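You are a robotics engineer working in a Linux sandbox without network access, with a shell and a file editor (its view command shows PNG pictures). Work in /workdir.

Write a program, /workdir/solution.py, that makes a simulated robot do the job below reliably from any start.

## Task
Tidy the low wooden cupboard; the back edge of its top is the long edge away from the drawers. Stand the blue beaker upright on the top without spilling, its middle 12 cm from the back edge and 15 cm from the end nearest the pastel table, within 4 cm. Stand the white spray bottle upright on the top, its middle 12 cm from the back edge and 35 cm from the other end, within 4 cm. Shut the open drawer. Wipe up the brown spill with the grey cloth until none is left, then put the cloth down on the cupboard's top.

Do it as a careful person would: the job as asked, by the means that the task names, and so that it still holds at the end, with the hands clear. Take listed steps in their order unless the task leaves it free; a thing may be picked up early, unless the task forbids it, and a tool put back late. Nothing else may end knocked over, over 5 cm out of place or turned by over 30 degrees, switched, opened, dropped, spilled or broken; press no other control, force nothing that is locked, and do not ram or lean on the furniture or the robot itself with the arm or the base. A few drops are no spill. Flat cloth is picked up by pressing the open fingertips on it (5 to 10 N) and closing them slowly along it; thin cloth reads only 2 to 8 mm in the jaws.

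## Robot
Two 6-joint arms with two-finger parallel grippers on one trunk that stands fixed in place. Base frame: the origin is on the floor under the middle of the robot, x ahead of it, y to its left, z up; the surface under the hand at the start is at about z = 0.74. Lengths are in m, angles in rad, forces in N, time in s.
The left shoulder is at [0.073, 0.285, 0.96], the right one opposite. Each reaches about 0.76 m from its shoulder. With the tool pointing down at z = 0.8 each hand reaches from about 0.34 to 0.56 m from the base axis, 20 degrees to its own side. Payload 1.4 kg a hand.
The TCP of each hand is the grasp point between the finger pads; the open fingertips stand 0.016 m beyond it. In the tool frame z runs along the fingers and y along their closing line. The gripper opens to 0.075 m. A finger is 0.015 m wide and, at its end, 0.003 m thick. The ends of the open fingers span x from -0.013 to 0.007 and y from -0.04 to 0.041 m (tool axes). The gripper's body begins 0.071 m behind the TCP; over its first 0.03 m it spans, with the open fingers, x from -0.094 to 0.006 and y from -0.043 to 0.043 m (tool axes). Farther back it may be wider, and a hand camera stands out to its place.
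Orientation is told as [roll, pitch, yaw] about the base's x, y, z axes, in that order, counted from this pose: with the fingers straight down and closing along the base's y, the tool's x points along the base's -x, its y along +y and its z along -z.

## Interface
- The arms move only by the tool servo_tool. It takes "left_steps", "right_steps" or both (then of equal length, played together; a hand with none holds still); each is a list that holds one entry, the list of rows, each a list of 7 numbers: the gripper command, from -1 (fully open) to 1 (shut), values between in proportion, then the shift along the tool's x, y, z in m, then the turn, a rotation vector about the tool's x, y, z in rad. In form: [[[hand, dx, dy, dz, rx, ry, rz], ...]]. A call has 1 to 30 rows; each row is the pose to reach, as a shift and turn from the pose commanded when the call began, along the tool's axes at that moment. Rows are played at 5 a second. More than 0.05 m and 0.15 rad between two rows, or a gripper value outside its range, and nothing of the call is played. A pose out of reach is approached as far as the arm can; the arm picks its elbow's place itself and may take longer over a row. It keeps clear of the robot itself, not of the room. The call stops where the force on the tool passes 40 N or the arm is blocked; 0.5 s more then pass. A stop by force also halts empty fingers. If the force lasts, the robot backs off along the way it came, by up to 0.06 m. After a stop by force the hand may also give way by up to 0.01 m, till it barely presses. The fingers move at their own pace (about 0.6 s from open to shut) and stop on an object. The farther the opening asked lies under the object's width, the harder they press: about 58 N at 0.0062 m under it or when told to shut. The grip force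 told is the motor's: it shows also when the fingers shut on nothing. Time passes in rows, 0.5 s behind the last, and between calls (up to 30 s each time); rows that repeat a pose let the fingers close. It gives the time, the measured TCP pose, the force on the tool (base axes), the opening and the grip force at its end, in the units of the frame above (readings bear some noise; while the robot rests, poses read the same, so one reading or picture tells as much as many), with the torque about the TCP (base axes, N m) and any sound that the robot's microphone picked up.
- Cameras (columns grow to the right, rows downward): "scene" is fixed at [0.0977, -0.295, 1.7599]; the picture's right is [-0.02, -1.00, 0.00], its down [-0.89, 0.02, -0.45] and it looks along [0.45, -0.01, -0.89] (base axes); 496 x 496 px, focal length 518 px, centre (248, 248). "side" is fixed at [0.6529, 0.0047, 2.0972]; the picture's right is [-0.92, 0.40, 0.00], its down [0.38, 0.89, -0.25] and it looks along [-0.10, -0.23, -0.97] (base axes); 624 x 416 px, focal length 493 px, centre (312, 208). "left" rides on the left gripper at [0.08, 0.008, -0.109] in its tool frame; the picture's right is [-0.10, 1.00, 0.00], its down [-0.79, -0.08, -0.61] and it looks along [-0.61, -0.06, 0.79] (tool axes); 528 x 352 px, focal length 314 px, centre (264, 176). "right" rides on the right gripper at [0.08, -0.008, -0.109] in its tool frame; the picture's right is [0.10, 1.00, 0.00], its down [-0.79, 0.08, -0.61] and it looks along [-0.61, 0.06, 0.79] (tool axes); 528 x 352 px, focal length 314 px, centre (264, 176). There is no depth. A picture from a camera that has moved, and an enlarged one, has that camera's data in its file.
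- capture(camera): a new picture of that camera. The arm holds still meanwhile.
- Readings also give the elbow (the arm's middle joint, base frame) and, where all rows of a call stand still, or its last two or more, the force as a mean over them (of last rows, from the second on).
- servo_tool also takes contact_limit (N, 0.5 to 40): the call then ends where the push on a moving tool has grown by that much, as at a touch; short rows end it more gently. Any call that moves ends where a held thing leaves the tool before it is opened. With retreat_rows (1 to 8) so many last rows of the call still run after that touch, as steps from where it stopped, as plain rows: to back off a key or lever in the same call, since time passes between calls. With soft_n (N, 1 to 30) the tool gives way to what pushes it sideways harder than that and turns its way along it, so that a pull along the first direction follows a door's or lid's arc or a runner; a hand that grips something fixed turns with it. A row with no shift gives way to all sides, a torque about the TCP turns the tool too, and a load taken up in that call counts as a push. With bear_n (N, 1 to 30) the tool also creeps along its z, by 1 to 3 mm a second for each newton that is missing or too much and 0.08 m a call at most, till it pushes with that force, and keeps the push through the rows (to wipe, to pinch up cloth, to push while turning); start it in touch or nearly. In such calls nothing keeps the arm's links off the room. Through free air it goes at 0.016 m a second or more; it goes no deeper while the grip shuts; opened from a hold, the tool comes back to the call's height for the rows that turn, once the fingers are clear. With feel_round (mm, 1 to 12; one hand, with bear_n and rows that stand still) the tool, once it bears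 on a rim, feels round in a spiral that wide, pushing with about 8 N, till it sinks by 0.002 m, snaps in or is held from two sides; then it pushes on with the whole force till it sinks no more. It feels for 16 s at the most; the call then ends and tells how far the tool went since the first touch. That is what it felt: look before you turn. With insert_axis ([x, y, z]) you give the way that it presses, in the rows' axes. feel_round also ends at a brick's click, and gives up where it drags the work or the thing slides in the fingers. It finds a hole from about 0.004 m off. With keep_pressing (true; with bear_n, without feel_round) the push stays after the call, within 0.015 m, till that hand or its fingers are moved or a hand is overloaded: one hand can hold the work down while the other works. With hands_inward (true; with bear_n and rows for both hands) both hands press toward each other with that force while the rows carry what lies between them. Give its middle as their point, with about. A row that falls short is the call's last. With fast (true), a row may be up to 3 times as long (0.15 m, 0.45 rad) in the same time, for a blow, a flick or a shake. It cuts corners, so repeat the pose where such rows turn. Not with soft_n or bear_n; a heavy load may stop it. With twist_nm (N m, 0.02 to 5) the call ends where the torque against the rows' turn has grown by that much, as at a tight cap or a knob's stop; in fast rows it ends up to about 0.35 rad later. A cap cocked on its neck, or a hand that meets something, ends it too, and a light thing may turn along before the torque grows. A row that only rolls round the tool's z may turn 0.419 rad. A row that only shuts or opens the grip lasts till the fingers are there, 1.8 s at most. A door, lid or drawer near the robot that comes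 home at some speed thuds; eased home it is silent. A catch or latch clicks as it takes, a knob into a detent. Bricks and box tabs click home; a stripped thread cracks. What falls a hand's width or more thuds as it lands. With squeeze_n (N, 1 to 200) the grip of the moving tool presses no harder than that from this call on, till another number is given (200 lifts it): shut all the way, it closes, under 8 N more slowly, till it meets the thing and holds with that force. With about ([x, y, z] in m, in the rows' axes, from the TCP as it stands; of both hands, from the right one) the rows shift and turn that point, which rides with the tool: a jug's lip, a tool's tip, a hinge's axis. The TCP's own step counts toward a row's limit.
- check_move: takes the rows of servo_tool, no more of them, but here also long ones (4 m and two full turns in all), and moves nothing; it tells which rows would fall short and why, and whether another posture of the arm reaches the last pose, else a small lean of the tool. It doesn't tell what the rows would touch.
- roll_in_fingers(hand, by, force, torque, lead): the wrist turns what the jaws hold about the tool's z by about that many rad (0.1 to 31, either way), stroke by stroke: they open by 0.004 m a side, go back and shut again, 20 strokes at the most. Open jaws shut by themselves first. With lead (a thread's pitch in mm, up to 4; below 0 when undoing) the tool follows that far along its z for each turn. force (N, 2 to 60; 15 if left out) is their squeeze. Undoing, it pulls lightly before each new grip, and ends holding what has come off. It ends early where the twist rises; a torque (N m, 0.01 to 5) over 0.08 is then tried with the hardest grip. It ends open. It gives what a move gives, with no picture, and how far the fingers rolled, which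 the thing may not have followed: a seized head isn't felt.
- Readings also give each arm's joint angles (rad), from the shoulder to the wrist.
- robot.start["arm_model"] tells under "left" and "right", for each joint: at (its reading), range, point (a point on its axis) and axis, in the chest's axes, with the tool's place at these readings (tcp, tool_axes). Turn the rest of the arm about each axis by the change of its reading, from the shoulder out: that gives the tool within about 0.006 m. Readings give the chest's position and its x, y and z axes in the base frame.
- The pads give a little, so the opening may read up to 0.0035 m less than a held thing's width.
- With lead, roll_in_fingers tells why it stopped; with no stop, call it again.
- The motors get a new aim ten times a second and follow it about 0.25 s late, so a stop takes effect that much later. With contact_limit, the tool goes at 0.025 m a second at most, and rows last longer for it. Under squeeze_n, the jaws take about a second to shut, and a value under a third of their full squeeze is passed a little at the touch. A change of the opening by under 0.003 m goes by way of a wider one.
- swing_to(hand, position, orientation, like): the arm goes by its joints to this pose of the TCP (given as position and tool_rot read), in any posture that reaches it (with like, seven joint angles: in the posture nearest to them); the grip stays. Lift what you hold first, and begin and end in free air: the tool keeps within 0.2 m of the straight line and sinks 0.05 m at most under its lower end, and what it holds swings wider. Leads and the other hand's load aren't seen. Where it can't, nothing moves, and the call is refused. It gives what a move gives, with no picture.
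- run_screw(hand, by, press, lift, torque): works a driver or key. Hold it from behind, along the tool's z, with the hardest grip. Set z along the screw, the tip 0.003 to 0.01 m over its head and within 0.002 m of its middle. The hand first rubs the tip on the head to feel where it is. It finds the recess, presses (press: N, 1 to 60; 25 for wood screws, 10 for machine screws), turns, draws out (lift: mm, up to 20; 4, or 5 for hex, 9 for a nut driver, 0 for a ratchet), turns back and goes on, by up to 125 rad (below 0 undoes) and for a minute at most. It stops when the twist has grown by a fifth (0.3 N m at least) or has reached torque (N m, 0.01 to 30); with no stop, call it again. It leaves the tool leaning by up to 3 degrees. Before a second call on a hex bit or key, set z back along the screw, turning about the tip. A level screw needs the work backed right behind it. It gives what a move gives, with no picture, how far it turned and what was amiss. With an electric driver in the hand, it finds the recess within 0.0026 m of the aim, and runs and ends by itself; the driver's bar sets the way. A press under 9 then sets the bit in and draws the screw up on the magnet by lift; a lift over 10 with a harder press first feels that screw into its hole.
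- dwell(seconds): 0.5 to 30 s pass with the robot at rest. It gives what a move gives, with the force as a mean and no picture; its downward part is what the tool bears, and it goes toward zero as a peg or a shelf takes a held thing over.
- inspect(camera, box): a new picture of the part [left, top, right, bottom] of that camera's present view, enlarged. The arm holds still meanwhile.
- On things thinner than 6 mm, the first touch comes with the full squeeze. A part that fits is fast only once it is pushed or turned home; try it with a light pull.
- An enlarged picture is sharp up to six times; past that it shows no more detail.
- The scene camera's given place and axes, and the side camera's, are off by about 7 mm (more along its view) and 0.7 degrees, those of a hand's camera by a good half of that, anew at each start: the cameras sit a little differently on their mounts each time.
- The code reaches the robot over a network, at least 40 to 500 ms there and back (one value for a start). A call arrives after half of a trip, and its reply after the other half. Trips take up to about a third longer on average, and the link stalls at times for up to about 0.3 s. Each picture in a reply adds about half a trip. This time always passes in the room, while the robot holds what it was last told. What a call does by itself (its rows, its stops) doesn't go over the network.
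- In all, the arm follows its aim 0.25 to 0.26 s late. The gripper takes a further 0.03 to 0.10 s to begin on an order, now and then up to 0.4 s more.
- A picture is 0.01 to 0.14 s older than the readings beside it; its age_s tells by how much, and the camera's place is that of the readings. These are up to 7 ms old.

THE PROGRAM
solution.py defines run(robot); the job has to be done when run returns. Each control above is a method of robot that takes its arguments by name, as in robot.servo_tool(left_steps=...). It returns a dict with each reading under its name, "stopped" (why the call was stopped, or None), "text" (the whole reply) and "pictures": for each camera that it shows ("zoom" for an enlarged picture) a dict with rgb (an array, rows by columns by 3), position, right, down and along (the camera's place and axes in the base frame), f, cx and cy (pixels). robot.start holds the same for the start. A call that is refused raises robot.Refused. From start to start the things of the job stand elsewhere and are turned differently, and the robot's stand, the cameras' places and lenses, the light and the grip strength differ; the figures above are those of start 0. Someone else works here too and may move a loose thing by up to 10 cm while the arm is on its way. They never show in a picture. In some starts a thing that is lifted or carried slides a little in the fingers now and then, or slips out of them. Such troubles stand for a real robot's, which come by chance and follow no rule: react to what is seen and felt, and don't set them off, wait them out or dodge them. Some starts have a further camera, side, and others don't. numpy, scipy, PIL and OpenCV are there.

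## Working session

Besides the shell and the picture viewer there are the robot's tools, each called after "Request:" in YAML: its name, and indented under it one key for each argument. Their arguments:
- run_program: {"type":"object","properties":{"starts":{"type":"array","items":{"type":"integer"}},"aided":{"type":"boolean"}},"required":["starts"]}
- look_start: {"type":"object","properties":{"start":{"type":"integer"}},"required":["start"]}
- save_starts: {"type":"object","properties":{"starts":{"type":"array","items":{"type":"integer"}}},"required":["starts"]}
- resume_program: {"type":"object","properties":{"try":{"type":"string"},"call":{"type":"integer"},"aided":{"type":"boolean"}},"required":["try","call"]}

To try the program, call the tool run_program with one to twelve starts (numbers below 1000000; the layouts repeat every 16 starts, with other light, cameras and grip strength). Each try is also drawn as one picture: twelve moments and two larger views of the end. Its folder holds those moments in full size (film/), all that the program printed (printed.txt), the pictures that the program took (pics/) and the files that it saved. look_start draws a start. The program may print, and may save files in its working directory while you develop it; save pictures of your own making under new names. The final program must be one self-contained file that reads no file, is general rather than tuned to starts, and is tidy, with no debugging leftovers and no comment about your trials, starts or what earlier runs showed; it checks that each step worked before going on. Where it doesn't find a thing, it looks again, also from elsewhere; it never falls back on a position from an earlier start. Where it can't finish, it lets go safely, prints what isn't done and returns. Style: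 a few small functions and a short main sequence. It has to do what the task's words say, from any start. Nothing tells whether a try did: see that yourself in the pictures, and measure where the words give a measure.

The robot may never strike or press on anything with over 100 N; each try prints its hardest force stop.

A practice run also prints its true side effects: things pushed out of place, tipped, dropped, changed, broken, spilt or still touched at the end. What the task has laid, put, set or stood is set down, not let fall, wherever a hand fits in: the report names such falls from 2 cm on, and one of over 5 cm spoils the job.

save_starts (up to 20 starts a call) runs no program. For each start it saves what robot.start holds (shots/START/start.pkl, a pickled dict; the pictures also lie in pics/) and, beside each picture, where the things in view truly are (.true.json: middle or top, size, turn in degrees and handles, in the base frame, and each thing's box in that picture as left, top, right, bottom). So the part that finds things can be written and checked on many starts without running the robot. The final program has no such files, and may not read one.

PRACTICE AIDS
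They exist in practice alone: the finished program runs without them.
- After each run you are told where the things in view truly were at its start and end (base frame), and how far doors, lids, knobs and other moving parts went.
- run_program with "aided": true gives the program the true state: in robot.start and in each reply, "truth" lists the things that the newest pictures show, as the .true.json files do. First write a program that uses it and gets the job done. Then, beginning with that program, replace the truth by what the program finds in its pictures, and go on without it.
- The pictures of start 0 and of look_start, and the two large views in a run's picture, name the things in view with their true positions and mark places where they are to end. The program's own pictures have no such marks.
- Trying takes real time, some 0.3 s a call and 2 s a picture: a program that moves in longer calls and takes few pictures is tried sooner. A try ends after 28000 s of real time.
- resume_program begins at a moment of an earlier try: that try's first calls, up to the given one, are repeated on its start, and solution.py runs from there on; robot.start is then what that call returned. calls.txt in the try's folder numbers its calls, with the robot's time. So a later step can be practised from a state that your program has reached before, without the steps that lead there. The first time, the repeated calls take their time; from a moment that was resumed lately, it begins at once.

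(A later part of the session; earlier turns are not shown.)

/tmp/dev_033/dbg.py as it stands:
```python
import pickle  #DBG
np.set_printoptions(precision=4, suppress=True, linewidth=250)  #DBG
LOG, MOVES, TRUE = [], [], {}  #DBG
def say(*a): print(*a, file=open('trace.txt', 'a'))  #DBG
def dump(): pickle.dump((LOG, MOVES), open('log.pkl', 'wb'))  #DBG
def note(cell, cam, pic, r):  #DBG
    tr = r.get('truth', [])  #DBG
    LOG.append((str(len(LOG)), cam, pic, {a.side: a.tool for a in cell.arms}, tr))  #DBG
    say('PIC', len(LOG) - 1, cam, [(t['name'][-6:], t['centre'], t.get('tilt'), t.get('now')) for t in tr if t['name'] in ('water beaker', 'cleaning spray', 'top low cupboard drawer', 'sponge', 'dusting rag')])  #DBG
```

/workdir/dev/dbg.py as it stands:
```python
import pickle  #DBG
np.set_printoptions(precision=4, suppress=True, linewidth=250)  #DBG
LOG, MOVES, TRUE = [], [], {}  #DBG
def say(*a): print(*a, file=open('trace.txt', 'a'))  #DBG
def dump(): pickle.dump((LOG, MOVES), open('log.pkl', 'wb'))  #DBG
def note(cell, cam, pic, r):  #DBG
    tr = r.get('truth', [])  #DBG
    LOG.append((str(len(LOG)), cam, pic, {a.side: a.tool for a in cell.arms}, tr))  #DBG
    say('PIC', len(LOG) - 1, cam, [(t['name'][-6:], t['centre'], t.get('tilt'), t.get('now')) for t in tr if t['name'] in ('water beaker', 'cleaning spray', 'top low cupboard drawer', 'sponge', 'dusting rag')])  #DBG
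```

Request:
run_program:
  starts: [169,170,10,67,135,166,175,23,162,160,150,28]

```text
start 169: the program ran to its end; ended at 353 s after 149 calls; force stops 1, the hardest at 40 N; side effects: none; picture: runs/044_start169/film.png
truly, at the start (base frame, m): water beaker middle [0.699, 0.416, 0.805], turned -33.0 degrees; low cupboard top top [0.506, 0.435, 0.74], turned -45.0 degrees; cleaning spray middle [0.312, 0.791, 0.875], turned -60.0 degrees; top low cupboard drawer middle [0.371, 0.301, 0.355], slid to 0.1 (shut 0.0, open 0.365); dusting rag middle [0.243, 0.566, 0.743]; sponge middle [0.583, 0.294, 0.756]; left low cupboard door middle [0.181, 0.425, 0.61], turned to 0.0 degrees (shut 0.0, open 108.0); right low cupboard door middle [0.496, 0.11, 0.61], turned to 0.0 degrees (shut 0.0, open 108.0)
truly, at the end (base frame, m): water beaker middle [0.811, 0.299, 0.805], turned -15.0 degrees; low cupboard top top [0.506, 0.435, 0.74], turned -45.0 degrees; cleaning spray middle [0.505, 0.574, 0.875], turned -114.0 degrees; top low cupboard drawer middle [0.442, 0.371, 0.355], slid to -0.0 (shut 0.0, open 0.365); dusting rag middle [0.248, 0.56, 0.752]
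truly, parts that move: top low cupboard drawer slides from 0 (shut) to 365 (open) mm: 100 at the start, -0 to 100 on the way, -0 at the end; left low cupboard door turns from 0 (shut) to 108 (open) degrees: 0 at the start, 0 to 0 on the way, 0 at the end; right low cupboard door turns from 0 (shut) to 108 (open) degrees: 0 at the start, 0 to 0 on the way, 0 at the end
Done: stand the beaker at its place
Done: stand the bottle at its place
Done: shut the drawer
Done: wipe up the spill and put the cloth down

start 170: the program ran to its end; ended at 377 s after 134 calls; force stops 0; side effects: none; picture: runs/044_start170/film.png
truly, at the start (base frame, m): water beaker middle [0.632, -0.565, 0.805], turned -62.0 degrees; low cupboard top top [0.506, -0.435, 0.74], turned -135.0 degrees; cleaning spray middle [0.772, -0.385, 0.875], turned 63.0 degrees; top low cupboard drawer middle [0.371, -0.3, 0.355], slid to 0.1 (shut 0.0, open 0.365); dusting rag middle [0.637, -0.172, 0.743]; sponge middle [0.366, -0.51, 0.756]; right low cupboard door middle [0.181, -0.425, 0.61], turned to 0.0 degrees (shut 0.0, open 108.0); lid middle [-0.065, -0.843, 0.877], turned -135.0 degrees; spare rice jar middle [-0.065, -0.843, 0.807], turned -135.0 degrees
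truly, at the end (base frame, m): water beaker middle [0.367, -0.707, 0.805], turned -105.0 degrees; low cupboard top top [0.506, -0.435, 0.74], turned -135.0 degrees; cleaning spray middle [0.66, -0.429, 0.875], turned 117.0 degrees; top low cupboard drawer middle [0.442, -0.371, 0.355], slid to -0.0 (shut 0.0, open 0.365); dusting rag middle [0.592, -0.217, 0.755]
truly, parts that move: top low cupboard drawer slides from 0 (shut) to 365 (open) mm: 100 at the start, -0 to 100 on the way, -0 at the end; right low cupboard door turns from 0 (shut) to 108 (open) degrees: 0 at the start, 0 to 0 on the way, 0 at the end; cleaning spray trigger turns from 0 (shut) to 20 (open) degrees: -0 at the start, -0 to -0 on the way, -0 at the end; left low cupboard door turns from 0 (shut) to 108 (open) degrees: 0 at the start, 0 to 0 on the way, 0 at the end
Done: stand the beaker at its place
Done: stand the bottle at its place
Done: shut the drawer
Done: wipe up the spill and put the cloth down

start 10: the program ran to its end; ended at 373 s after 148 calls; force stops 0; side effects: none; picture: runs/044_start10/film.png
truly, at the start (base frame, m): water beaker middle [0.631, -0.565, 0.805], turned -62.0 degrees; low cupboard top top [0.506, -0.435, 0.74], turned -135.0 degrees; cleaning spray middle [0.772, -0.385, 0.875], turned 63.0 degrees; top low cupboard drawer middle [0.371, -0.301, 0.355], slid to 0.1 (shut 0.0, open 0.365); dusting rag middle [0.637, -0.173, 0.743]; sponge middle [0.366, -0.511, 0.756]; right low cupboard door middle [0.181, -0.425, 0.61], turned to 0.0 degrees (shut 0.0, open 108.0)
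truly, at the end (base frame, m): water beaker middle [0.378, -0.72, 0.805], turned -92.0 degrees; low cupboard top top [0.506, -0.435, 0.74], turned -135.0 degrees; cleaning spray middle [0.641, -0.429, 0.875], turned 103.0 degrees; top low cupboard drawer middle [0.442, -0.371, 0.355], slid to -0.0 (shut 0.0, open 0.365); dusting rag middle [0.599, -0.213, 0.754]
truly, parts that move: top low cupboard drawer slides from 0 (shut) to 365 (open) mm: 100 at the start, -0 to 100 on the way, -0 at the end; right low cupboard door turns from 0 (shut) to 108 (open) degrees: 0 at the start, 0 to 0 on the way, 0 at the end; cleaning spray trigger turns from 0 (shut) to 20 (open) degrees: -0 at the start, -0 to -0 on the way, -0 at the end; left low cupboard door turns from 0 (shut) to 108 (open) degrees: 0 at the start, 0 to 0 on the way, 0 at the end
Done: stand the beaker at its place
Done: stand the bottle at its place
Done: shut the drawer
Done: wipe up the spill and put the cloth down

start 67: the program ran to its end; ended at 439 s after 148 calls; force stops 0; side effects: none; picture: runs/044_start67/film.png
truly, at the start (base frame, m): water beaker middle [0.549, -0.459, 0.805], turned -172.0 degrees; low cupboard top top [0.576, -0.293, 0.74], turned -135.0 degrees; cleaning spray middle [0.816, -0.276, 0.875], turned 155.0 degrees; top low cupboard drawer middle [0.442, -0.159, 0.355], slid to 0.1 (shut 0.0, open 0.365); dusting rag middle [0.708, -0.031, 0.743]; sponge middle [0.337, -0.47, 0.756]
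truly, at the end (base frame, m): water beaker middle [0.432, -0.58, 0.805], turned -179.0 degrees; low cupboard top top [0.576, -0.293, 0.74], turned -135.0 degrees; cleaning spray middle [0.721, -0.31, 0.875], turned 167.0 degrees; top low cupboard drawer middle [0.512, -0.229, 0.355], slid to 0.0007 (shut 0.0, open 0.365); dusting rag middle [0.652, -0.069, 0.754]
truly, parts that move: top low cupboard drawer slides from 0 (shut) to 365 (open) mm: 100 at the start, 0.7 to 100 on the way, 0.7 at the end; cleaning spray trigger turns from 0 (shut) to 20 (open) degrees: -0 at the start, -0 to -0 on the way, -0 at the end; right low cupboard door turns from 0 (shut) to 108 (open) degrees: 0 at the start, 0 to 0 on the way, 0 at the end; left low cupboard door turns from 0 (shut) to 108 (open) degrees: 0 at the start, 0 to 0 on the way, 0 at the end; bottom low cupboard drawer slides from 0 (shut) to 365 (open) mm: 0 at the start, 0 to 0 on the way, 0 at the end
Done: stand the beaker at its place
Done: stand the bottle at its place
Done: shut the drawer
Done: wipe up the spill and put the cloth down

start 135: the program ran to its end; ended at 359 s after 151 calls; force stops 0; side effects: none; picture: runs/044_start135/film.png
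truly, at the start (base frame, m): water beaker middle [0.764, 0.42, 0.805], turned -134.0 degrees; low cupboard top top [0.506, 0.435, 0.74], turned -45.0 degrees; cleaning spray middle [0.387, 0.731, 0.875], turned 9.0 degrees; top low cupboard drawer middle [0.371, 0.301, 0.355], slid to 0.1 (shut 0.0, open 0.365); dusting rag middle [0.243, 0.566, 0.743]; left low cupboard door middle [0.181, 0.425, 0.61], turned to 0.0 degrees (shut 0.0, open 108.0); sponge middle [0.592, 0.238, 0.756]; cleaning spray trigger middle [0.351, 0.726, 0.965], turned to -0.0 degrees (shut 0.0, open 20.0); right low cupboard door middle [0.496, 0.11, 0.61], turned to 0.0 degrees (shut 0.0, open 108.0)
truly, at the end (base frame, m): water beaker middle [0.782, 0.3, 0.805], turned -142.0 degrees; low cupboard top top [0.506, 0.435, 0.74], turned -45.0 degrees; cleaning spray middle [0.506, 0.564, 0.875], turned 35.0 degrees; top low cupboard drawer middle [0.442, 0.371, 0.355], slid to -0.0 (shut 0.0, open 0.365); dusting rag middle [0.261, 0.546, 0.754]
truly, parts that move: top low cupboard drawer slides from 0 (shut) to 365 (open) mm: 100 at the start, -0 to 100 on the way, -0 at the end; left low cupboard door turns from 0 (shut) to 108 (open) degrees: 0 at the start, 0 to 0 on the way, 0 at the end; cleaning spray trigger turns from 0 (shut) to 20 (open) degrees: -0 at the start, -0 to -0 on the way, -0 at the end; right low cupboard door turns from 0 (shut) to 108 (open) degrees: 0 at the start, 0 to 0 on the way, 0 at the end
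Done: stand the beaker at its place
Done: stand the bottle at its place
Done: shut the drawer
Done: wipe up the spill and put the cloth down

start 166: the program ran to its end; ended at 399 s after 144 calls; force stops 0; side effects: none; picture: runs/044_start166/film.png
truly, at the start (base frame, m): water beaker middle [0.251, -0.696, 0.805], turned -136.0 degrees; low cupboard top top [0.3, -0.515, 0.74], turned 180.0 degrees; cleaning spray middle [0.589, -0.638, 0.875], turned 19.0 degrees; top low cupboard drawer middle [0.3, -0.325, 0.355], slid to 0.1 (shut 0.0, open 0.365); dusting rag middle [0.578, -0.423, 0.743]; sponge middle [0.185, -0.47, 0.756]
truly, at the end (base frame, m): water beaker middle [0.011, -0.621, 0.805], turned -151.0 degrees; low cupboard top top [0.3, -0.515, 0.74], turned 180.0 degrees; cleaning spray middle [0.401, -0.604, 0.875], turned -54.0 degrees; top low cupboard drawer middle [0.3, -0.425, 0.355], slid to -0.0 (shut 0.0, open 0.365); dusting rag middle [0.571, -0.411, 0.752]; sponge middle [0.185, -0.47, 0.756]; cleaning spray trigger middle [0.379, -0.575, 0.965], turned to -0.0 degrees (shut 0.0, open 20.0)
truly, parts that move: top low cupboard drawer slides from 0 (shut) to 365 (open) mm: 100 at the start, -0 to 100 on the way, -0 at the end; cleaning spray trigger turns from 0 (shut) to 20 (open) degrees: -0 at the start, -0 to -0 on the way, -0 at the end; right low cupboard door turns from 0 (shut) to 108 (open) degrees: 0 at the start, 0 to 0 on the way, 0 at the end; left low cupboard door turns from 0 (shut) to 108 (open) degrees: 0 at the start, 0 to 0 on the way, 0 at the end; bottom low cupboard drawer slides from 0 (shut) to 365 (open) mm: 0 at the start, 0 to 0 on the way, 0 at the end
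Done: stand the beaker at its place
Done: stand the bottle at its place
Done: shut the drawer
Done: wipe up the spill and put the cloth down

start 175: the program ran to its end; ended at 406 s after 143 calls; force stops 0; side effects: none; picture: runs/044_start175/film.png
truly, at the start (base frame, m): water beaker middle [0.245, -0.687, 0.805], turned 91.0 degrees; low cupboard top top [0.3, -0.515, 0.74], turned -180.0 degrees; cleaning spray middle [0.572, -0.639, 0.875], turned 17.0 degrees; top low cupboard drawer middle [0.3, -0.325, 0.355], slid to 0.1 (shut 0.0, open 0.365); dusting rag middle [0.578, -0.422, 0.743]; sponge middle [0.1, -0.525, 0.756]; cleaning spray trigger middle [0.537, -0.649, 0.965], turned to -0.0 degrees (shut 0.0, open 20.0)
truly, at the end (base frame, m): water beaker middle [0.02, -0.628, 0.805], turned 62.0 degrees; low cupboard top top [0.3, -0.515, 0.74], turned -180.0 degrees; cleaning spray middle [0.402, -0.632, 0.875], turned -41.0 degrees; top low cupboard drawer middle [0.3, -0.425, 0.355], slid to -0.0 (shut 0.0, open 0.365); dusting rag middle [0.549, -0.382, 0.756]; sponge middle [0.1, -0.525, 0.756]; cleaning spray trigger middle [0.374, -0.608, 0.965], turned to -0.0 degrees (shut 0.0, open 20.0)
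truly, parts that move: top low cupboard drawer slides from 0 (shut) to 365 (open) mm: 100 at the start, -0 to 100 on the way, -0 at the end; cleaning spray trigger turns from 0 (shut) to 20 (open) degrees: -0 at the start, -0 to -0 on the way, -0 at the end; right low cupboard door turns from 0 (shut) to 108 (open) degrees: 0 at the start, 0 to 0 on the way, 0 at the end; left low cupboard door turns from 0 (shut) to 108 (open) degrees: 0 at the start, 0 to 0 on the way, 0 at the end; bottom low cupboard drawer slides from 0 (shut) to 365 (open) mm: 0 at the start, 0 to 0 on the way, 0 at the end
Done: stand the beaker at its place
Done: stand the bottle at its place
Done: shut the drawer
Done: wipe up the spill and put the cloth down

start 23: the program ran to its end; ended at 483 s after 172 calls; force stops 0; side effects: none; picture: runs/044_start23/film.png
truly, at the start (base frame, m): water beaker middle [0.764, 0.42, 0.805], turned -134.0 degrees; low cupboard top top [0.506, 0.435, 0.74], turned -45.0 degrees; cleaning spray middle [0.387, 0.731, 0.875], turned 9.0 degrees; top low cupboard drawer middle [0.371, 0.301, 0.355], slid to 0.1 (shut 0.0, open 0.365); dusting rag middle [0.243, 0.566, 0.743]; sponge middle [0.592, 0.238, 0.756]; left low cupboard door middle [0.181, 0.425, 0.61], turned to 0.0 degrees (shut 0.0, open 108.0); cleaning spray trigger middle [0.351, 0.726, 0.965], turned to -0.0 degrees (shut 0.0, open 20.0)
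truly, at the end (base frame, m): water beaker middle [0.787, 0.295, 0.805], turned -163.0 degrees; low cupboard top top [0.506, 0.435, 0.74], turned -45.0 degrees; cleaning spray middle [0.504, 0.574, 0.875], turned 34.0 degrees; top low cupboard drawer middle [0.442, 0.371, 0.355], slid to -0.0 (shut 0.0, open 0.365); dusting rag middle [0.29, 0.562, 0.755]
truly, parts that move: top low cupboard drawer slides from 0 (shut) to 365 (open) mm: 100 at the start, -0 to 100 on the way, -0 at the end; left low cupboard door turns from 0 (shut) to 108 (open) degrees: 0 at the start, 0 to 0 on the way, 0 at the end; cleaning spray trigger turns from 0 (shut) to 20 (open) degrees: -0 at the start, -0 to -0 on the way, -0 at the end; right low cupboard door turns from 0 (shut) to 108 (open) degrees: 0 at the start, 0 to 0 on the way, 0 at the end
Trouble: the beaker has been moved
Done: stand the beaker at its place
Done: stand the bottle at its place
Done: shut the drawer
Done: wipe up the spill and put the cloth down

start 162: the program ran to its end; ended at 384 s after 148 calls; force stops 0; side effects: none; picture: runs/044_start162/film.png
truly, at the start (base frame, m): water beaker middle [0.509, -0.489, 0.805], turned -16.0 degrees; low cupboard top top [0.576, -0.293, 0.74], turned -135.0 degrees; cleaning spray middle [0.794, -0.265, 0.875], turned -9.0 degrees; top low cupboard drawer middle [0.442, -0.159, 0.355], slid to 0.1 (shut 0.0, open 0.365); dusting rag middle [0.708, -0.031, 0.743]; lid middle [0.006, -0.701, 0.877], turned -135.0 degrees; sponge middle [0.342, -0.465, 0.756]; spare rice jar middle [0.006, -0.701, 0.807], turned -135.0 degrees; lid middle [-0.049, -0.813, 0.852], turned -135.0 degrees; rice bath jar middle [-0.049, -0.813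, 0.794], turned -135.0 degrees
truly, at the end (base frame, m): water beaker middle [0.446, -0.573, 0.805], turned -26.0 degrees; low cupboard top top [0.576, -0.293, 0.74], turned -135.0 degrees; cleaning spray middle [0.718, -0.294, 0.875], turned -1.0 degrees; top low cupboard drawer middle [0.513, -0.23, 0.355], slid to -0.0 (shut 0.0, open 0.365); dusting rag middle [0.657, -0.118, 0.755]; lid middle [0.006, -0.701, 0.877], turned -135.0 degrees; sponge middle [0.342, -0.465, 0.756]; spare rice jar middle [0.006, -0.701, 0.807], turned -135.0 degrees
truly, parts that move: top low cupboard drawer slides from 0 (shut) to 365 (open) mm: 100 at the start, -0 to 100 on the way, -0 at the end; cleaning spray trigger turns from 0 (shut) to 20 (open) degrees: -0 at the start, -0 to -0 on the way, -0 at the end; right low cupboard door turns from 0 (shut) to 108 (open) degrees: 0 at the start, 0 to 0 on the way, 0 at the end; left low cupboard door turns from 0 (shut) to 108 (open) degrees: 0 at the start, 0 to 0 on the way, 0 at the end
Done: stand the beaker at its place
Done: stand the bottle at its place
Done: shut the drawer
Done: wipe up the spill and put the cloth down

start 160: the program ran to its end; ended at 426 s after 146 calls; force stops 0; side effects: none; picture: runs/044_start160/film.png
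truly, at the start (base frame, m): water beaker middle [0.464, -0.585, 0.805], turned 99.0 degrees; low cupboard top top [0.506, -0.364, 0.74], turned -135.0 degrees; cleaning spray middle [0.787, -0.207, 0.875], turned 121.0 degrees; top low cupboard drawer middle [0.371, -0.23, 0.355], slid to 0.1 (shut 0.0, open 0.365); dusting rag middle [0.637, -0.102, 0.743]; sponge middle [0.385, -0.421, 0.756]; lid middle [-0.065, -0.772, 0.877], turned -135.0 degrees; spare rice jar middle [-0.065, -0.772, 0.807], turned -135.0 degrees; left low cupboard door middle [0.496, -0.039, 0.61], turned to 0.0 degrees (shut 0.0, open 108.0); right low cupboard door middle [0.181, -0.355, 0.61], turned to 0.0 degrees (shut 0.0, open 108.0)
truly, at the end (base frame, m): water beaker middle [0.38, -0.65, 0.805], turned 75.0 degrees; low cupboard top top [0.506, -0.364, 0.74], turned -135.0 degrees; cleaning spray middle [0.643, -0.36, 0.875], turned 155.0 degrees; top low cupboard drawer middle [0.442, -0.301, 0.355], slid to -0.0 (shut 0.0, open 0.365); dusting rag middle [0.608, -0.142, 0.755]
truly, parts that move: top low cupboard drawer slides from 0 (shut) to 365 (open) mm: 100 at the start, -0 to 100 on the way, -0 at the end; left low cupboard door turns from 0 (shut) to 108 (open) degrees: 0 at the start, 0 to 0 on the way, 0 at the end; right low cupboard door turns from 0 (shut) to 108 (open) degrees: 0 at the start, 0 to 0 on the way, 0 at the end; cleaning spray trigger turns from 0 (shut) to 20 (open) degrees: -0 at the start, -0 to -0 on the way, -0 at the end
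Done: stand the beaker at its place
Done: stand the bottle at its place
Done: shut the drawer
Done: wipe up the spill and put the cloth down

start 150: the program ran to its end; ended at 385 s after 145 calls; force stops 0; side effects: none; picture: runs/044_start150/film.png
truly, at the start (base frame, m): water beaker middle [0.251, -0.696, 0.805], turned -136.0 degrees; low cupboard top top [0.3, -0.515, 0.74], turned 180.0 degrees; cleaning spray middle [0.589, -0.638, 0.875], turned 19.0 degrees; top low cupboard drawer middle [0.3, -0.325, 0.355], slid to 0.1 (shut 0.0, open 0.365); dusting rag middle [0.578, -0.423, 0.743]; sponge middle [0.185, -0.47, 0.756]
truly, at the end (base frame, m): water beaker middle [0.021, -0.615, 0.805], turned -168.0 degrees; low cupboard top top [0.3, -0.515, 0.74], turned 180.0 degrees; cleaning spray middle [0.403, -0.632, 0.875], turned -50.0 degrees; top low cupboard drawer middle [0.3, -0.425, 0.355], slid to -0.0 (shut 0.0, open 0.365); dusting rag middle [0.564, -0.412, 0.755]; sponge middle [0.177, -0.471, 0.756]
truly, parts that move: top low cupboard drawer slides from 0 (shut) to 365 (open) mm: 100 at the start, -0 to 100 on the way, -0 at the end; cleaning spray trigger turns from 0 (shut) to 20 (open) degrees: -0 at the start, -0 to -0 on the way, -0 at the end; right low cupboard door turns from 0 (shut) to 108 (open) degrees: 0 at the start, 0 to 0 on the way, 0 at the end; left low cupboard door turns from 0 (shut) to 108 (open) degrees: 0 at the start, 0 to 0 on the way, 0 at the end; bottom low cupboard drawer slides from 0 (shut) to 365 (open) mm: 0 at the start, 0 to 0 on the way, 0 at the end
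Done: stand the beaker at its place
Done: stand the bottle at its place
Done: shut the drawer
Done: wipe up the spill and put the cloth down

start 28: the program ran to its end; ended at 407 s after 137 calls; force stops 0; side effects: none; picture: runs/044_start28/film.png
truly, at the start (base frame, m): water beaker middle [0.545, -0.605, 0.805], turned 112.0 degrees; low cupboard top top [0.506, -0.435, 0.74], turned -135.0 degrees; cleaning spray middle [0.767, -0.375, 0.875], turned 128.0 degrees; top low cupboard drawer middle [0.371, -0.3, 0.355], slid to 0.1 (shut 0.0, open 0.365); dusting rag middle [0.637, -0.172, 0.743]; sponge middle [0.284, -0.593, 0.756]; lid middle [-0.065, -0.843, 0.877], turned -135.0 degrees; right low cupboard door middle [0.181, -0.425, 0.61], turned to 0.0 degrees (shut 0.0, open 108.0); left low cupboard door middle [0.496, -0.11, 0.61], turned to 0.0 degrees (shut 0.0, open 108.0)
truly, at the end (base frame, m): water beaker middle [0.377, -0.713, 0.805], turned 82.0 degrees; low cupboard top top [0.506, -0.435, 0.74], turned -135.0 degrees; cleaning spray middle [0.654, -0.438, 0.875], turned 164.0 degrees; top low cupboard drawer middle [0.442, -0.371, 0.355], slid to 0.0003 (shut 0.0, open 0.365); dusting rag middle [0.623, -0.192, 0.755]
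truly, parts that move: top low cupboard drawer slides from 0 (shut) to 365 (open) mm: 100 at the start, 0.3 to 100 on the way, 0.3 at the end; right low cupboard door turns from 0 (shut) to 108 (open) degrees: 0 at the start, 0 to 0 on the way, 0 at the end; left low cupboard door turns from 0 (shut) to 108 (open) degrees: 0 at the start, 0 to 0 on the way, 0 at the end; cleaning spray trigger turns from 0 (shut) to 20 (open) degrees: -0 at the start, -0 to -0 on the way, -0 at the end
Done: stand the beaker at its place
Done: stand the bottle at its place
Done: shut the drawer
Done: wipe up the spill and put the cloth down
```

```bash
cd /workdir/runs; grep -n -B8 -A6 -i "force\|blocked" 044_start169/trace.txt | cut -c1-330 | head -50; echo; sed -n 12,62p 044_start23/trace.txt | cut -c1-210; echo; grep -h "heard\|leant\|left the" 044_*/trace.txt | grep -v "heard: click'\]" | cut -c1-300
```

```text
123-    l 1 t 214.4 [0.3412, 0.1358, 0.4628] err [-6. -7. -1.] F [-12.6, -9.4, 3.7] gap 0.0 q [-0.87  1.79  1.29  0.07  0.75 -0.1 ] lag [ -74.  -41.   21.  -16. -223.  -68.]   
124-    l 1 t 215.3 [0.3442, 0.1391, 0.4626] err [-5. -6. -1.] F [-11.6, -8.2, 6.7] gap 0.0 q [-0.87  1.8   1.28  0.06  0.77 -0.09] lag [ -75.  -38.   20.  -11. -218.  -61.]   
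125-    l 1 t 216.2 [0.3471, 0.1409, 0.4624] err [-5. -7. -1.] F [-11.3, -11.0, 3.0] gap 0.0 q [-0.86  1.8   1.29  0.04  0.77 -0.07] lag [ -75.  -41.   29.  -24. -219.  -57.]   
126-    l 2 t 217.3 [0.3543, 0.15, 0.4622] err [-1. -1. -1.] F [-11.4, -8.4, 4.1] gap 0.0 q [-0.84  1.82  1.27  0.04  0.81 -0.06] lag [ -74.  -28.   15.  -24. -224.  -61.]   
127-    l 2 t 218.4 [0.3625, 0.1569, 0.4617] err [-1. -2. -1.] F [-12.1, -10.0, 2.7] gap 0.0 q [-0.81  1.83  1.26  0.01  0.82 -0.03] lag [ -73.  -30.   21.  -18. -228.  -62.]   
128-    l 2 t 219.5 [0.3711, 0.1651, 0.4611] err [-0. -2. -1.] F [-13.0, -8.2, 6.3] gap 0.0 q [-0.79  1.84  1.25 -0.02  0.85  0.01] lag [ -73.  -26.   24.  -17. -217.  -54.]   
129-    l 2 t 220.6 [0.3784, 0.1722, 0.4608] err [-1. -3. -1.] F [-12.6, -11.2, 3.6] gap 0.0 q [-0.77  1.86  1.23 -0.04  0.87  0.04] lag [ -78.  -24.   22.    3. -211.  -64.]   
130-    l 2 t 221.7 [0.3888, 0.1819, 0.4604] err [ 1. -1. -1.] F [-10.7, -8.6, 2.3] gap 0.0 q [-0.73  1.87  1.22 -0.07  0.89  0.08] lag [ -68.  -21.   24.    6. -204.  -51.]   
131:    l 2 t 222.8 [0.3886, 0.1803, 0.4554] err [ -9. -14.  -6.] F [-1.0, -0.9, 0.0] gap 0.0 q [-0.73  1.87  1.23 -0.1   0.86  0.1 ] lag [-100.  -29.   43.   42. -245.  -96.]  stopped in row 2 (left hand): the force on the tool passed its limit at 40 N (the readings are from after the stop); the commanded pose is now the measur
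132-    l 1 t 223.7 [0.389, 0.1814, 0.4561] err [0. 1. 1.] F [-3.8, -0.1, 5.9] gap 0.0 q [-0.73  1.88  1.21 -0.08  0.87  0.1 ] lag [ -5. -13.   4.  10.   8.   2.]   ['stops so far: 1, the hardest at 40 N']
133-    l 8 t 226.0 [0.2916, 0.1013, 0.4579] err [10. 25. -8.] F [0.3, 3.0, 1.2] gap 0.0 q [-1.02  1.79  1.26  0.21  0.65 -0.25] lag [ 27.  42. -25.  13.  69.  16.]   ['stops so far: 1, the hardest at 40 N']
134-    l 30 t 234.8 [0.3021, 0.0566, 1.1346] err [ 65. -61. -13.] F [3.5, -0.9, 4.2] gap 0.0744 q [-0.72 -0.42  1.9   0.57 -0.07 -0.26] lag [ 19.  11. -15. -16. -20.  -4.]   ['stops so far: 1, the hardest at 40 N']
135-    l 3 t 236.1 [0.2398, 0.1198, 1.1537] err [3. 2. 6.] F [2.3, 1.7, 2.0] gap 0.0744 q [-0.76 -0.76  2.    0.74 -0.04 -0.  ] lag [ 39.  -6.  -5. -13. -40.  -0.]   ['stops so far: 1, the hardest at 40 N']
136-PIC 21 scene []
137-drawer edge 0.060884904 0.062

STEP stand the beaker at its place
PIC 1 scene []
spot beaker 0.24 [ 0.1956  0.1842 -0.    ]
OFF beaker [-0.1044  0.0692 -0.    ]
PIC 2 scene []
spot beaker 0.23 [ 0.1955  0.1841 -0.    ]
spot bottle 0.28 [-0.2865  0.1382  0.    ]
spot sponge 0.61 [ 0.2026 -0.0636 -0.    ]
plan beaker left 0.0208 [0.0007 0.162  0.0034 1.1041 0.3677 0.    ] turn 75 room [0.066] elbow [1.7  1.19 0.91 0.87 0.89 0.82 0.86 0.69]
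plan beaker right -1.3309 [ 0.0015 -0.0003  0.      0.325  -1.      0.    ] turn 111 room [-1.2] elbow [0.24 0.24 0.24 0.24 0.24 0.24 0.24 0.24]
    l 20 t 49.7 [0.626, 0.4456, 0.9229] err [ 1. -3.  5.] F [-4.5, -2.2, 1.3] gap 0.0752 q [ 0.27  0.57  1.69 -0.22 -0.08  0.04] lag [ -6.  -9. -10.  20.   5.  -0.]   
PIC 3 scene []
spot beaker 0.25 [ 0.1952  0.1841 -0.    ]
PIC 4 left []
sight beaker 0.56 [ 0.0304 -0.0066 -0.008 ] [1.6 2.  0.8] 
plan beaker left 0.0155 [0.0504 0.1759 0.0058 1.2585 0.2242 0.    ] turn 77 room [0.0546] elbow [1.79 1.23 0.88 0.87 0.87 0.8  0.81 0.71]
    l 3 t 57.4 [0.6508, 0.4396, 0.9091] err [ 5.  4. 12.] F [-1.2, -0.1, 2.0] gap 0.0752 q [ 0.24  0.67  1.75 -0.55 -0.02  0.01] lag [  6.  -6. -34.  26.  -8.  10.]   
    l 5 t 59.4 [0.7302, 0.4572, 0.9043] err [ 1.  3. 10.] F [-9.5, -2.1, 0.8] gap 0.0752 q [ 0.23  0.96  1.23 -0.32 -0.02  0.01] lag [  5. -12.  -5.   1. -10.  10.]   
    l 1 t 60.6 [0.7298, 0.4551, 0.8976] err [1. 1. 3.] F [-6.6, -0.8, 0.9] gap 0.0752 q [ 0.23  0.98  1.23 -0.32 -0.01  0.01] lag [  6. -11.  -9.   3.  -8.  12.]   
    l 1 t 61.8 [0.7298, 0.455, 0.8971] err [1. 1. 2.] F [-5.0, -0.7, 1.2] gap 0.0752 q [ 0.23  0.98  1.23 -0.32 -0.01  0.  ] lag [  7. -12. -12.   5.  -9.  12.]   
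PIC 5 scene []
spot beaker 0.18 [0.1945 0.1841 0.    ]
PIC 6 left []
sight beaker 0.38 [ 0.0228 -0.009   0.007 ] [3.3 1.8 5.3] 
plan beaker left 0.0085 [0.4104 0.1364 0.0088 1.35   0.6242 0.    ] turn 97 room [0.0458] elbow [1.68 1.14 0.78 0.77 0.81 0.74 0.75 0.66]
    l 10 t 70.7 [0.6677, 0.3807, 0.8958] err [ 0.  2. -1.] F [-6.1, 1.0, 2.2] gap 0.0752 q [-0.    0.78  1.68 -0.63  0.55 -0.13] lag [  8.  -8.  -6.  -1. -11.  15.]   
    l 5 t 72.7 [0.7449, 0.4228, 0.9015] err [ 3. -3. -0.] F [-10.4, -1.2, 2.1] gap 0.0752 q [ 0.08  1.06  1.13 -0.38  0.48 -0.12] lag [  0.   3. -23.  -1.   1.   4.]   
    l 1 t 73.8 [0.7444, 0.4244, 0.9017] err [ 2. -1. -0.] F [2.9, -1.4, -0.2] gap 0.0752 q [ 0.08  1.06  1.13 -0.38  0.48 -0.12] lag [ -2.  11. -31.  -7.   8.  -1.]   
PIC 7 scene []
spot beaker 0.18 [ 0.1962  0.1826 -0.    ]
PIC 8 left []
sight beaker 0.41 [-0.0267  0.0164 -0.002 ] [0.7 3.1 9.3] 
plan beaker left 0.0162 [0.0504 0.1848 0.0058 1.2364 0.3239 0.    ] turn 78 room [0.0542] elbow [1.77 1.22 0.88 0.85 0.87 0.8  0.82 0.7 ]
    l 10 t 84.4 [0.6393, 0.44, 0.8895] err [ -3.  -2. -15.] F [5.0, 2.0, -2.6] gap 0.0752 q [ 0.24  0.67  1.78 -0.52 -0.01 -0.  ] lag [ -2.  18. -12.   2.   4.   1.]   
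    l 5 t 86.3 [0.724, 0.4591, 0.9031] err [-1. -2.  4.] F [-9.4, -2.1, 1.3] gap 0.0752 q [ 0.24  0.95  1.23 -0.27 -0.01  0.  ] lag [ -1. -14.  -7.  -1.  -0.   4.]   
    l 1 t 87.5 [0.7244, 0.4617, 0.8981] err [-1.  1. -1.] F [-11.6, -2.9, 1.7] gap 0.0752 q [ 0.24  0.96  1.22 -0.27 -0.01  0.  ] lag [  0. -12.  -5.   1.  -1.   2.]   
PIC 9 scene []
spot beaker 0.18 [0.1942 0.1844 0.    ]
PIC 10 left []
sight beaker 0.44 [ 0.0148 -0.0098 -0.0004] [2.4 2.6 5.6] 
plan beaker left 0.0126 [0.0958 0.1729 0.0071 1.3256 0.5343 0.    ] turn 79 room [0.0511] elbow [1.81 1.24 0.88 0.87 0.86 0.78 0.8  0.71]
    l 6 t 96.7 [0.654, 0.4321, 0.896] err [ 1.  5. -0.] F [0.1, 0.8, 1.5] gap 0.0752 q [ 0.21  0.71  1.79 -0.69  0.05 -0.01] lag [  9.  -6. -21.   9.  -7.   7.]   
    l 5 t 98.7 [0.7368, 0.4501, 0.8988] err [-1.  1. -1.] F [-10.8, -2.4, 1.8] gap 0.0752 q [ 0.21  1.    1.24 -0.41  0.05 -0.01] lag [  1. -11. -12.   4.   1.   7.]   
TROUBLE the beaker has been moved
    l 25 t 104.9 [0.2729, 0.1584, 1.1497] err [3. 2. 2.] F [0.7, -1.2, 2.5] gap 0.0752 q [-0.56 -0.75  2.    0.74 -0.04  0.01] lag [ 38.   1.  -2. -10. -42.   7.]   
PIC 11 scene []
spot beaker 0.23 [0.1955 0.1841 0.    ]
OFF beaker [-0.1045  0.0691  0.    ]
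PIC 12 scene []
spot beaker 0.24 [0.1956 0.1844 0.    ]
spot bottle 0.28 [-0.2864  0.1382  0.    ]

    r 29 t 299.6 [0.6148, -0.1692, 0.7702] err [-2.  5.  2.] F [-2.6, 0.4, 1.9] gap 0.006 q [ 0.23  1.15  0.91  0.64 -0.01  0.02] lag [  8. -18.  29. -17.  -0.   6.]  stopped in row 22 (right hand): the held thing left the tool; the commanded pose is now the measured one ['stopped in row 22 (right h
    l 2 t 222.8 [0.3886, 0.1803, 0.4554] err [ -9. -14.  -6.] F [-1.0, -0.9, 0.0] gap 0.0 q [-0.73  1.87  1.23 -0.1   0.86  0.1 ] lag [-100.  -29.   43.   42. -245.  -96.]  stopped in row 2 (left hand): the force on the tool passed its limit at 40 N (the readings are from after the stop); the comman
```

```bash
cd /workdir/dev; export OMP_NUM_THREADS=1; python t_audit.py $(cd ../runs; ls -d 044_*); python t_audit2.py $(cd ../runs; ls -d 044_*)
```

```text
044_start135 
044_start10 wipe up the spil/sponge (0.029, 328.9, 37)
044_start160 stand the bottle/sponge (0.026, 207.0, 13); wipe up the spil/sponge (0.036, 380.2, 34)
044_start150 stand the bottle/sponge (0.014, 174.7, 13); wipe up the spil/sponge (0.017, 343.5, 34)
044_start166 stand the bottle/sponge (0.024, 187.3, 13); wipe up the spil/sponge (0.016, 357.3, 26)
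044_start162 
044_start169 stand the beaker/sponge (0.035, 73.9, 13); wipe up the spil/sponge (-0.002, 310.5, 29)
044_start170 stand the bottle/sponge (0.031, 185.4, 13); wipe up the spil/sponge (0.026, 336.2, 37)
044_start175 
044_start23 
044_start28 
044_start67 
044_start135 beaker away 0.041 slack 0.24 min 0.041 row 0.0 ball 33 | bottle away 0.004 slack -0.04 min 0.009 row 1.0 ball 33
044_start10 beaker away 0.046 slack 1.06 min 0.046 row 0.0 ball 25 | bottle away 0.019 slack -0.04 min 0.023 row 0.0 ball 25
044_start160 beaker away 0.044 slack 0.70 min 0.044 row 0.0 ball 25 | bottle away 0.022 slack -0.04 min 0.023 row 0.0 ball 25
044_start150 beaker away 0.044 slack 0.76 min 0.044 row 0.0 ball 25 | bottle away 0.015 slack 0.09 min 0.017 row 0.0 ball 33
044_start166 beaker away 0.039 slack 0.79 min 0.039 row 0.0 ball 25 | bottle away 0.007 slack -0.05 min 0.008 row 2.0 ball 33
044_start162 beaker away 0.042 slack 0.64 min 0.042 row 0.0 ball 25 | bottle away 0.020 slack 0.17 min 0.022 row 0.0 ball 25
044_start169 beaker away 0.041 slack 0.23 min 0.041 row 0.0 ball 34 | bottle away 0.017 slack 0.23 min 0.020 row 0.0 ball 33
044_start170 beaker away 0.042 slack 1.03 min 0.042 row 0.0 ball 33 | bottle away 0.027 slack -0.04 min 0.027 row 0.0 ball 25
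044_start175 beaker away 0.043 slack 0.83 min 0.043 row 0.0 ball 25 | bottle away 0.018 slack 0.15 min 0.022 row 0.0 ball 33
044_start23 beaker away 0.042 slack 0.25 min 0.042 row 0.0 ball 28 | bottle away 0.024 slack -0.04 min 0.028 row 0.0 ball 33
044_start28 beaker away 0.046 slack 0.75 min 0.046 row 0.0 ball 25 | bottle away 0.018 slack 0.02 min 0.021 row 0.0 ball 25
044_start67 beaker away 0.040 slack 0.70 min 0.040 row 0.0 ball 33 | bottle away 0.009 slack 0.15 min 0.013 row 0.0 ball 33
```

```bash
cd /workdir/runs; for s in 135 166 170 10 23 160; do echo == $s; n=$(grep -n "^plan bottle" 044_start$s/trace.txt | tail -1 | cut -d: -f1); sed -n "${n}p" 044_start$s/trace.txt | cut -c1-200; tail -n +$n 044_start$s/trace.txt | awk '/^    [lr] 16 t/{f=1} f{print; c++} c>=9{exit}' | cut -c1-190; done; grep -l "held thing left" 044_*/trace.txt
```

```text
== 135
plan bottle left 0.0651 [-0.7725  0.0346  0.0009  1.5275  0.0195  0.1576] turn 180 room [0.0654] elbow [2.15 2.07 1.9  1.9  2.2  2.26 2.26 2.57]
    l 16 t 154.3 [0.3945, 0.7287, 0.8993] err [ 1. -3.  3.] F [-0.3, 0.6, 2.0] gap 0.0382 q [ 1.17  0.78  1.91 -1.07 -1.03  0.03] lag [ 25. -30.  12.  51. -22.  31.]   
    l 1 t 155.1 [0.3954, 0.7283, 0.899] err [ 2. -3. -0.] F [-2.5, -1.0, 2.2] gap 0.0382 q [ 1.17  0.78  1.91 -1.07 -1.03  0.03] lag [ 23. -22.  11.  42. -20.  31.]   
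    l 30 t 161.9 [0.5094, 0.5764, 0.8951] err [-1. -6. -4.] F [-1.1, -0.6, 4.6] gap 0.0382 q [ 0.54  0.64  2.29 -1.34  0.05 -0.05] lag [ 19.  -7.  26.  21. -15.  20.]   
PIC 17 left []
    l 1 t 163.0 [0.5056, 0.5762, 0.8946] err [-4. -0. -1.] F [-1.5, 1.7, 2.5] gap 0.0381 q [ 0.54  0.67  2.31 -1.41  0.07 -0.07] lag [26. -6. 22. 15. -4. 53.]   
    l 1 t 164.9 [0.5054, 0.5764, 0.8944] err [-4. -0. -1.] F [-0.2, 0.2, -0.5] gap 0.062 q [ 0.54  0.66  2.31 -1.41  0.06 -0.07] lag [ 28.  -8.  22.  17. -10.  54.]   
    l 7 t 166.3 [0.4822, 0.555, 0.8929] err [34. 18. -6.] F [1.9, 1.4, -2.4] gap 0.062 q [ 0.53  0.63  2.44 -1.52  0.07 -0.11] lag [  32.   63. -163.  154.  -33.   31.]   
    l 26 t 173.9 [0.2662, 0.1533, 1.1464] err [-3. -3. -1.] F [2.7, 3.2, -3.8] gap 0.075 q [-0.65 -0.77  2.02  0.73  0.04 -0.  ] lag [-48. -16.  19. -17.  43.  -0.]   
PIC 18 scene []
== 166
plan bottle right 0.0622 [0.8976 0.0183 0.     1.4896 0.0194 0.1472] turn 179 room [0.0392] elbow [1.52 1.45 1.26 1.25 2.09 2.57 2.58 2.87]
    r 16 t 165.1 [0.5945, -0.6327, 0.9111] err [1. 2. 2.] F [-1.6, 0.3, 4.1] gap 0.0383 q [-0.79  1.02  1.26 -0.5   1.11 -0.17] lag [-12. -28.  29. -27.  -0.  11.]   
    r 1 t 166.1 [0.5945, -0.6327, 0.9114] err [1. 2. 0.] F [-1.9, -1.1, 2.0] gap 0.0383 q [-0.79  1.02  1.26 -0.5   1.11 -0.17] lag [-11. -27.  30. -31.  -0.  11.]   
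    r 30 t 173.2 [0.4006, -0.6143, 0.9177] err [ 6. -3.  7.] F [-3.6, 3.3, 7.2] gap 0.0383 q [-0.75  0.39  2.56 -1.32  0.02 -0.01] lag [ -6. -17.  10. -59.  -4.  -1.]   
PIC 17 right []
    r 1 t 174.6 [0.404, -0.6152, 0.9182] err [ 3. -1.  1.] F [-3.6, 3.0, 4.4] gap 0.0383 q [-0.74  0.39  2.55 -1.31  0.   -0.01] lag [ -6. -16.  20. -48. -12.   7.]   
    r 1 t 176.6 [0.4032, -0.6162, 0.9197] err [ 3. -2.  2.] F [-0.9, 0.1, 0.2] gap 0.0624 q [-0.74  0.39  2.55 -1.32  0.   -0.01] lag [ -9. -17.  20. -50. -14.  10.]   
    r 6 t 178.3 [0.37, -0.5809, 0.8953] err [ 18. -12. -20.] F [0.9, -1.5, -7.1] gap 0.0624 q [-0.73  0.42  2.75 -1.53 -0.02 -0.01] lag [  3. 125. -56. -95. -21.   8.]   
    r 30 t 187.3 [0.5439, -0.5137, 1.2254] err [590.  17.  78.] F [4.4, -2.2, 1.7] gap 0.075 q [-0.58  0.14  1.83 -0.81  0.47  0.32] lag [  3.   5.  -3. -20.   3.   4.]   
    r 24 t 192.9 [-0.0466, -0.5307, 1.1508] err [-1.  0.  3.] F [1.3, -1.6, 1.4] gap 0.075 q [-2.03 -0.76  2.    0.74  0.04  0.  ] lag [-30.  -7.   2. -13.  40.   5.]   
== 170
plan bottle right 0.0387 [-0.6591  0.3792  0.0005  1.6742  0.0163  0.1618] turn 71 room [0.0365] elbow [1.57 1.35 0.95 0.96 1.68 1.89 1.88 2.17]
    r 16 t 162.9 [0.7568, -0.3835, 0.9229] err [ 1. -1.  5.] F [-1.8, 0.1, -0.3] gap 0.0508 q [ 0.06  1.27  0.95 -0.82 -0.83 -0.11] lag [ 11. -19. -13.  33. -17.  33.]   
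    r 1 t 164.1 [0.7567, -0.3836, 0.9231] err [ 0. -1.  0.] F [-3.7, 0.2, 0.5] gap 0.0508 q [ 0.06  1.27  0.95 -0.82 -0.83 -0.11] lag [ 11.  -7. -14.  23. -15.  33.]   
    r 30 t 171.1 [0.6405, -0.4319, 0.924] err [-3.  2.  1.] F [-6.1, 3.0, 4.9] gap 0.0509 q [-0.36  0.83  1.9  -1.31  0.51  0.04] lag [ 18.  -7.   7. -11. -16.  13.]   
PIC 17 right []
    r 1 t 172.6 [0.6383, -0.4301, 0.9239] err [-2.  2. -0.] F [0.7, -0.3, 2.9] gap 0.0504 q [-0.36  0.83  1.92 -1.33  0.51  0.03] lag [ 15.  -9.  -0.  11. -16.  22.]   
    r 1 t 173.8 [0.638, -0.4305, 0.9232] err [-3.  1. -1.] F [-1.3, 0.3, 2.4] gap 0.0744 q [-0.36  0.84  1.92 -1.35  0.51  0.03] lag [ 15.  -2.  -0.  -7. -13.  22.]   
    r 7 t 175.9 [0.5877, -0.4344, 0.9018] err [18.  7. -8.] F [3.6, -1.9, -3.9] gap 0.0744 q [-0.42  0.81  2.13 -1.52  0.56  0.03] lag [ 52.  29. -78.  80. -59.  12.]   
    r 28 t 185.4 [0.2325, -0.1183, 1.1433] err [-4. -0. -4.] F [1.3, -1.8, -3.2] gap 0.0744 q [ 0.83 -0.77  2.02  0.75 -0.04  0.01] lag [ 34. -18.  19.  -1. -36.  10.]   
PIC 18 scene []
== 10
plan bottle right 0.0403 [-0.6787  0.098   0.0001  1.6818  0.0164  0.1621] turn 70 room [0.0349] elbow [1.5  1.29 0.87 0.87 1.59 1.91 1.9  2.24]
    r 16 t 168.1 [0.7651, -0.3848, 0.9653] err [ 4. -2. 38.] F [-12.2, 0.2, 7.5] gap 0.0323 q [ 0.06  1.28  0.83 -0.8  -0.85 -0.14] lag [-12. -16. -96.   6.  -5.   2.]   
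    r 2 t 169.3 [0.7649, -0.3822, 0.969] err [3. 1. 4.] F [9.7, -0.3, -1.1] gap 0.0324 q [ 0.06  1.25  0.86 -0.75 -0.84 -0.13] lag [-10.  28. -73. -22.   2.  16.]   
    r 30 t 176.3 [0.6504, -0.4363, 0.9734] err [-4.  2.  8.] F [-1.1, 0.2, 0.9] gap 0.0323 q [-0.26  0.69  1.92 -1.19  0.14  0.01] lag [ -8.  -2. -38.  -5. -12.   9.]   
PIC 17 right []
    r 1 t 177.5 [0.6471, -0.4341, 0.9738] err [-3.  2.  0.] F [0.6, 0.7, 0.8] gap 0.0323 q [-0.26  0.69  1.95 -1.23  0.14  0.01] lag [ -7.  11. -40.  -3. -16.  14.]   
    r 1 t 178.6 [0.6467, -0.4336, 0.9713] err [-4.  3. -2.] F [0.7, -0.4, 0.9] gap 0.0564 q [-0.26  0.69  1.95 -1.22  0.14  0.01] lag [ -5.  10. -38.   4. -14.  16.]   
    r 8 t 180.9 [0.5828, -0.4196, 0.9189] err [ 5.  6. -0.] F [3.1, -0.7, 0.6] gap 0.0563 q [-0.27  0.7   2.26 -1.52  0.14  0.01] lag [ 10.  -4. -74.  88. -35.  10.]   
    r 26 t 188.4 [0.151, -0.0641, 1.1428] err [-1. -1. -5.] F [1.7, -1.1, -4.1] gap 0.0749 q [ 1.23 -0.76  2.02  0.74 -0.04  0.  ] lag [ 29. -11.  21. -10. -40.   0.]   
PIC 18 scene []
== 23
plan bottle left 0.0653 [-0.7725 -0.007   0.0003  1.5371  0.02    0.1564] turn 180 room [0.063] elbow [2.15 2.06 1.89 1.89 2.17 2.24 2.25 2.55]
    l 16 t 249.5 [0.3982, 0.7297, 0.8993] err [ 2. -2.  1.] F [-0.5, -0.3, 2.6] gap 0.0385 q [ 1.17  0.78  1.89 -1.02 -1.03  0.04] lag [ 20. -29.  17.  52. -22.  29.]   
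    l 1 t 250.6 [0.398, 0.7298, 0.8991] err [ 1. -2. -0.] F [-2.3, -2.1, 3.2] gap 0.0385 q [ 1.17  0.78  1.89 -1.02 -1.03  0.04] lag [ 20. -27.  17.  50. -24.  31.]   
    l 30 t 257.7 [0.5116, 0.5844, 0.8942] err [ 0. -5. -5.] F [-1.7, -0.8, 4.2] gap 0.0385 q [ 0.57  0.65  2.26 -1.3  -0.01 -0.03] lag [ 14.  -9.  33.  -2. -10.  16.]   
PIC 27 left []
    l 1 t 259.6 [0.5103, 0.5837, 0.894] err [-1. -1. -0.] F [-2.5, 0.1, 4.0] gap 0.0385 q [ 0.56  0.66  2.27 -1.34  0.01 -0.04] lag [ 18. -11.  30. -14.  -3.  34.]   
    l 1 t 261.8 [0.5098, 0.5848, 0.8943] err [-2.  0.  0.] F [0.8, -0.3, -0.2] gap 0.0623 q [ 0.56  0.66  2.27 -1.34  0.01 -0.04] lag [ 21. -11.  30. -14.  -5.  37.]   
    l 6 t 264.1 [0.4539, 0.5461, 0.8929] err [ 3. -1. -8.] F [1.8, 1.8, -5.8] gap 0.0623 q [ 0.56  0.55  2.56 -1.52  0.02 -0.06] lag [ 19.  14.   8.   6. -14.  20.]   
    l 24 t 271.4 [0.2667, 0.1507, 1.1465] err [-3. -6. -1.] F [1.0, 1.2, -3.0] gap 0.0751 q [-0.66 -0.76  2.01  0.73  0.05 -0.01] lag [-56.  -6.  14. -17.  49. -14.]   
PIC 28 scene []
== 160
plan bottle right 0.0563 [-0.6566  0.1771  0.0016  1.6419  0.0199  0.1551] turn 29 room [0.036] elbow [1.5  1.26 0.78 0.78 1.67 2.01 2.01 2.33]
    r 16 t 184.3 [0.7696, -0.203, 0.9173] err [-0. -0. -4.] F [0.9, 1.3, 1.6] gap 0.0451 q [ 0.31  1.34  0.78 -0.63 -0.82 -0.08] lag [ -4.  -5. -35.  48.  -5.  11.]   
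    r 1 t 185.3 [0.7696, -0.2029, 0.9173] err [-0.  0. -4.] F [0.3, 0.1, 1.3] gap 0.0451 q [ 0.31  1.34  0.78 -0.63 -0.82 -0.08] lag [ -4.  -5. -35.  48.  -5.  11.]   
    r 30 t 192.3 [0.6352, -0.3726, 0.9202] err [-5.  1. -1.] F [-2.0, 0.8, 4.0] gap 0.0448 q [-0.2   0.74  2.04 -1.28  0.26  0.  ] lag [ -4. -18.  -9.  21. -12.  -3.]   
PIC 17 right []
    r 1 t 194.1 [0.6316, -0.372, 0.9203] err [-4.  1.  0.] F [4.1, -1.3, -2.0] gap 0.0448 q [-0.2   0.74  2.06 -1.3   0.26 -0.  ] lag [ -5.  -6. -17.   2.  -5.   6.]   
    r 1 t 195.4 [0.6307, -0.3721, 0.9192] err [-5.  1. -1.] F [2.4, 0.2, 1.3] gap 0.0689 q [-0.2   0.74  2.06 -1.31  0.26 -0.  ] lag [ -5.  -6. -15.   0.  -5.   6.]   
    r 7 t 197.8 [0.5537, -0.3733, 0.9038] err [ -7.   3. -12.] F [4.6, -0.8, -5.1] gap 0.0689 q [-0.25  0.63  2.4  -1.52  0.31 -0.  ] lag [ -1.   9.  -7.  14. -13.   7.]   
    r 30 t 207.0 [0.0237, -0.137, 1.3531] err [-173.  -51.  206.] F [0.7, 0.7, -4.5] gap 0.075 q [ 1.44 -1.18  2.17 -0.09  0.36 -0.03] lag [ 414.   24.  -29.  194. -294. -365.]   
    r 21 t 212.2 [0.2099, -0.083, 1.1432] err [13.  3. -4.] F [-0.8, 0.9, -0.2] gap 0.075 q [ 0.98 -0.72  2.01  0.71 -0.01 -0.02] lag [-23.  26.  12. -38. -12. -23.]   
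044_start10/trace.txt
```

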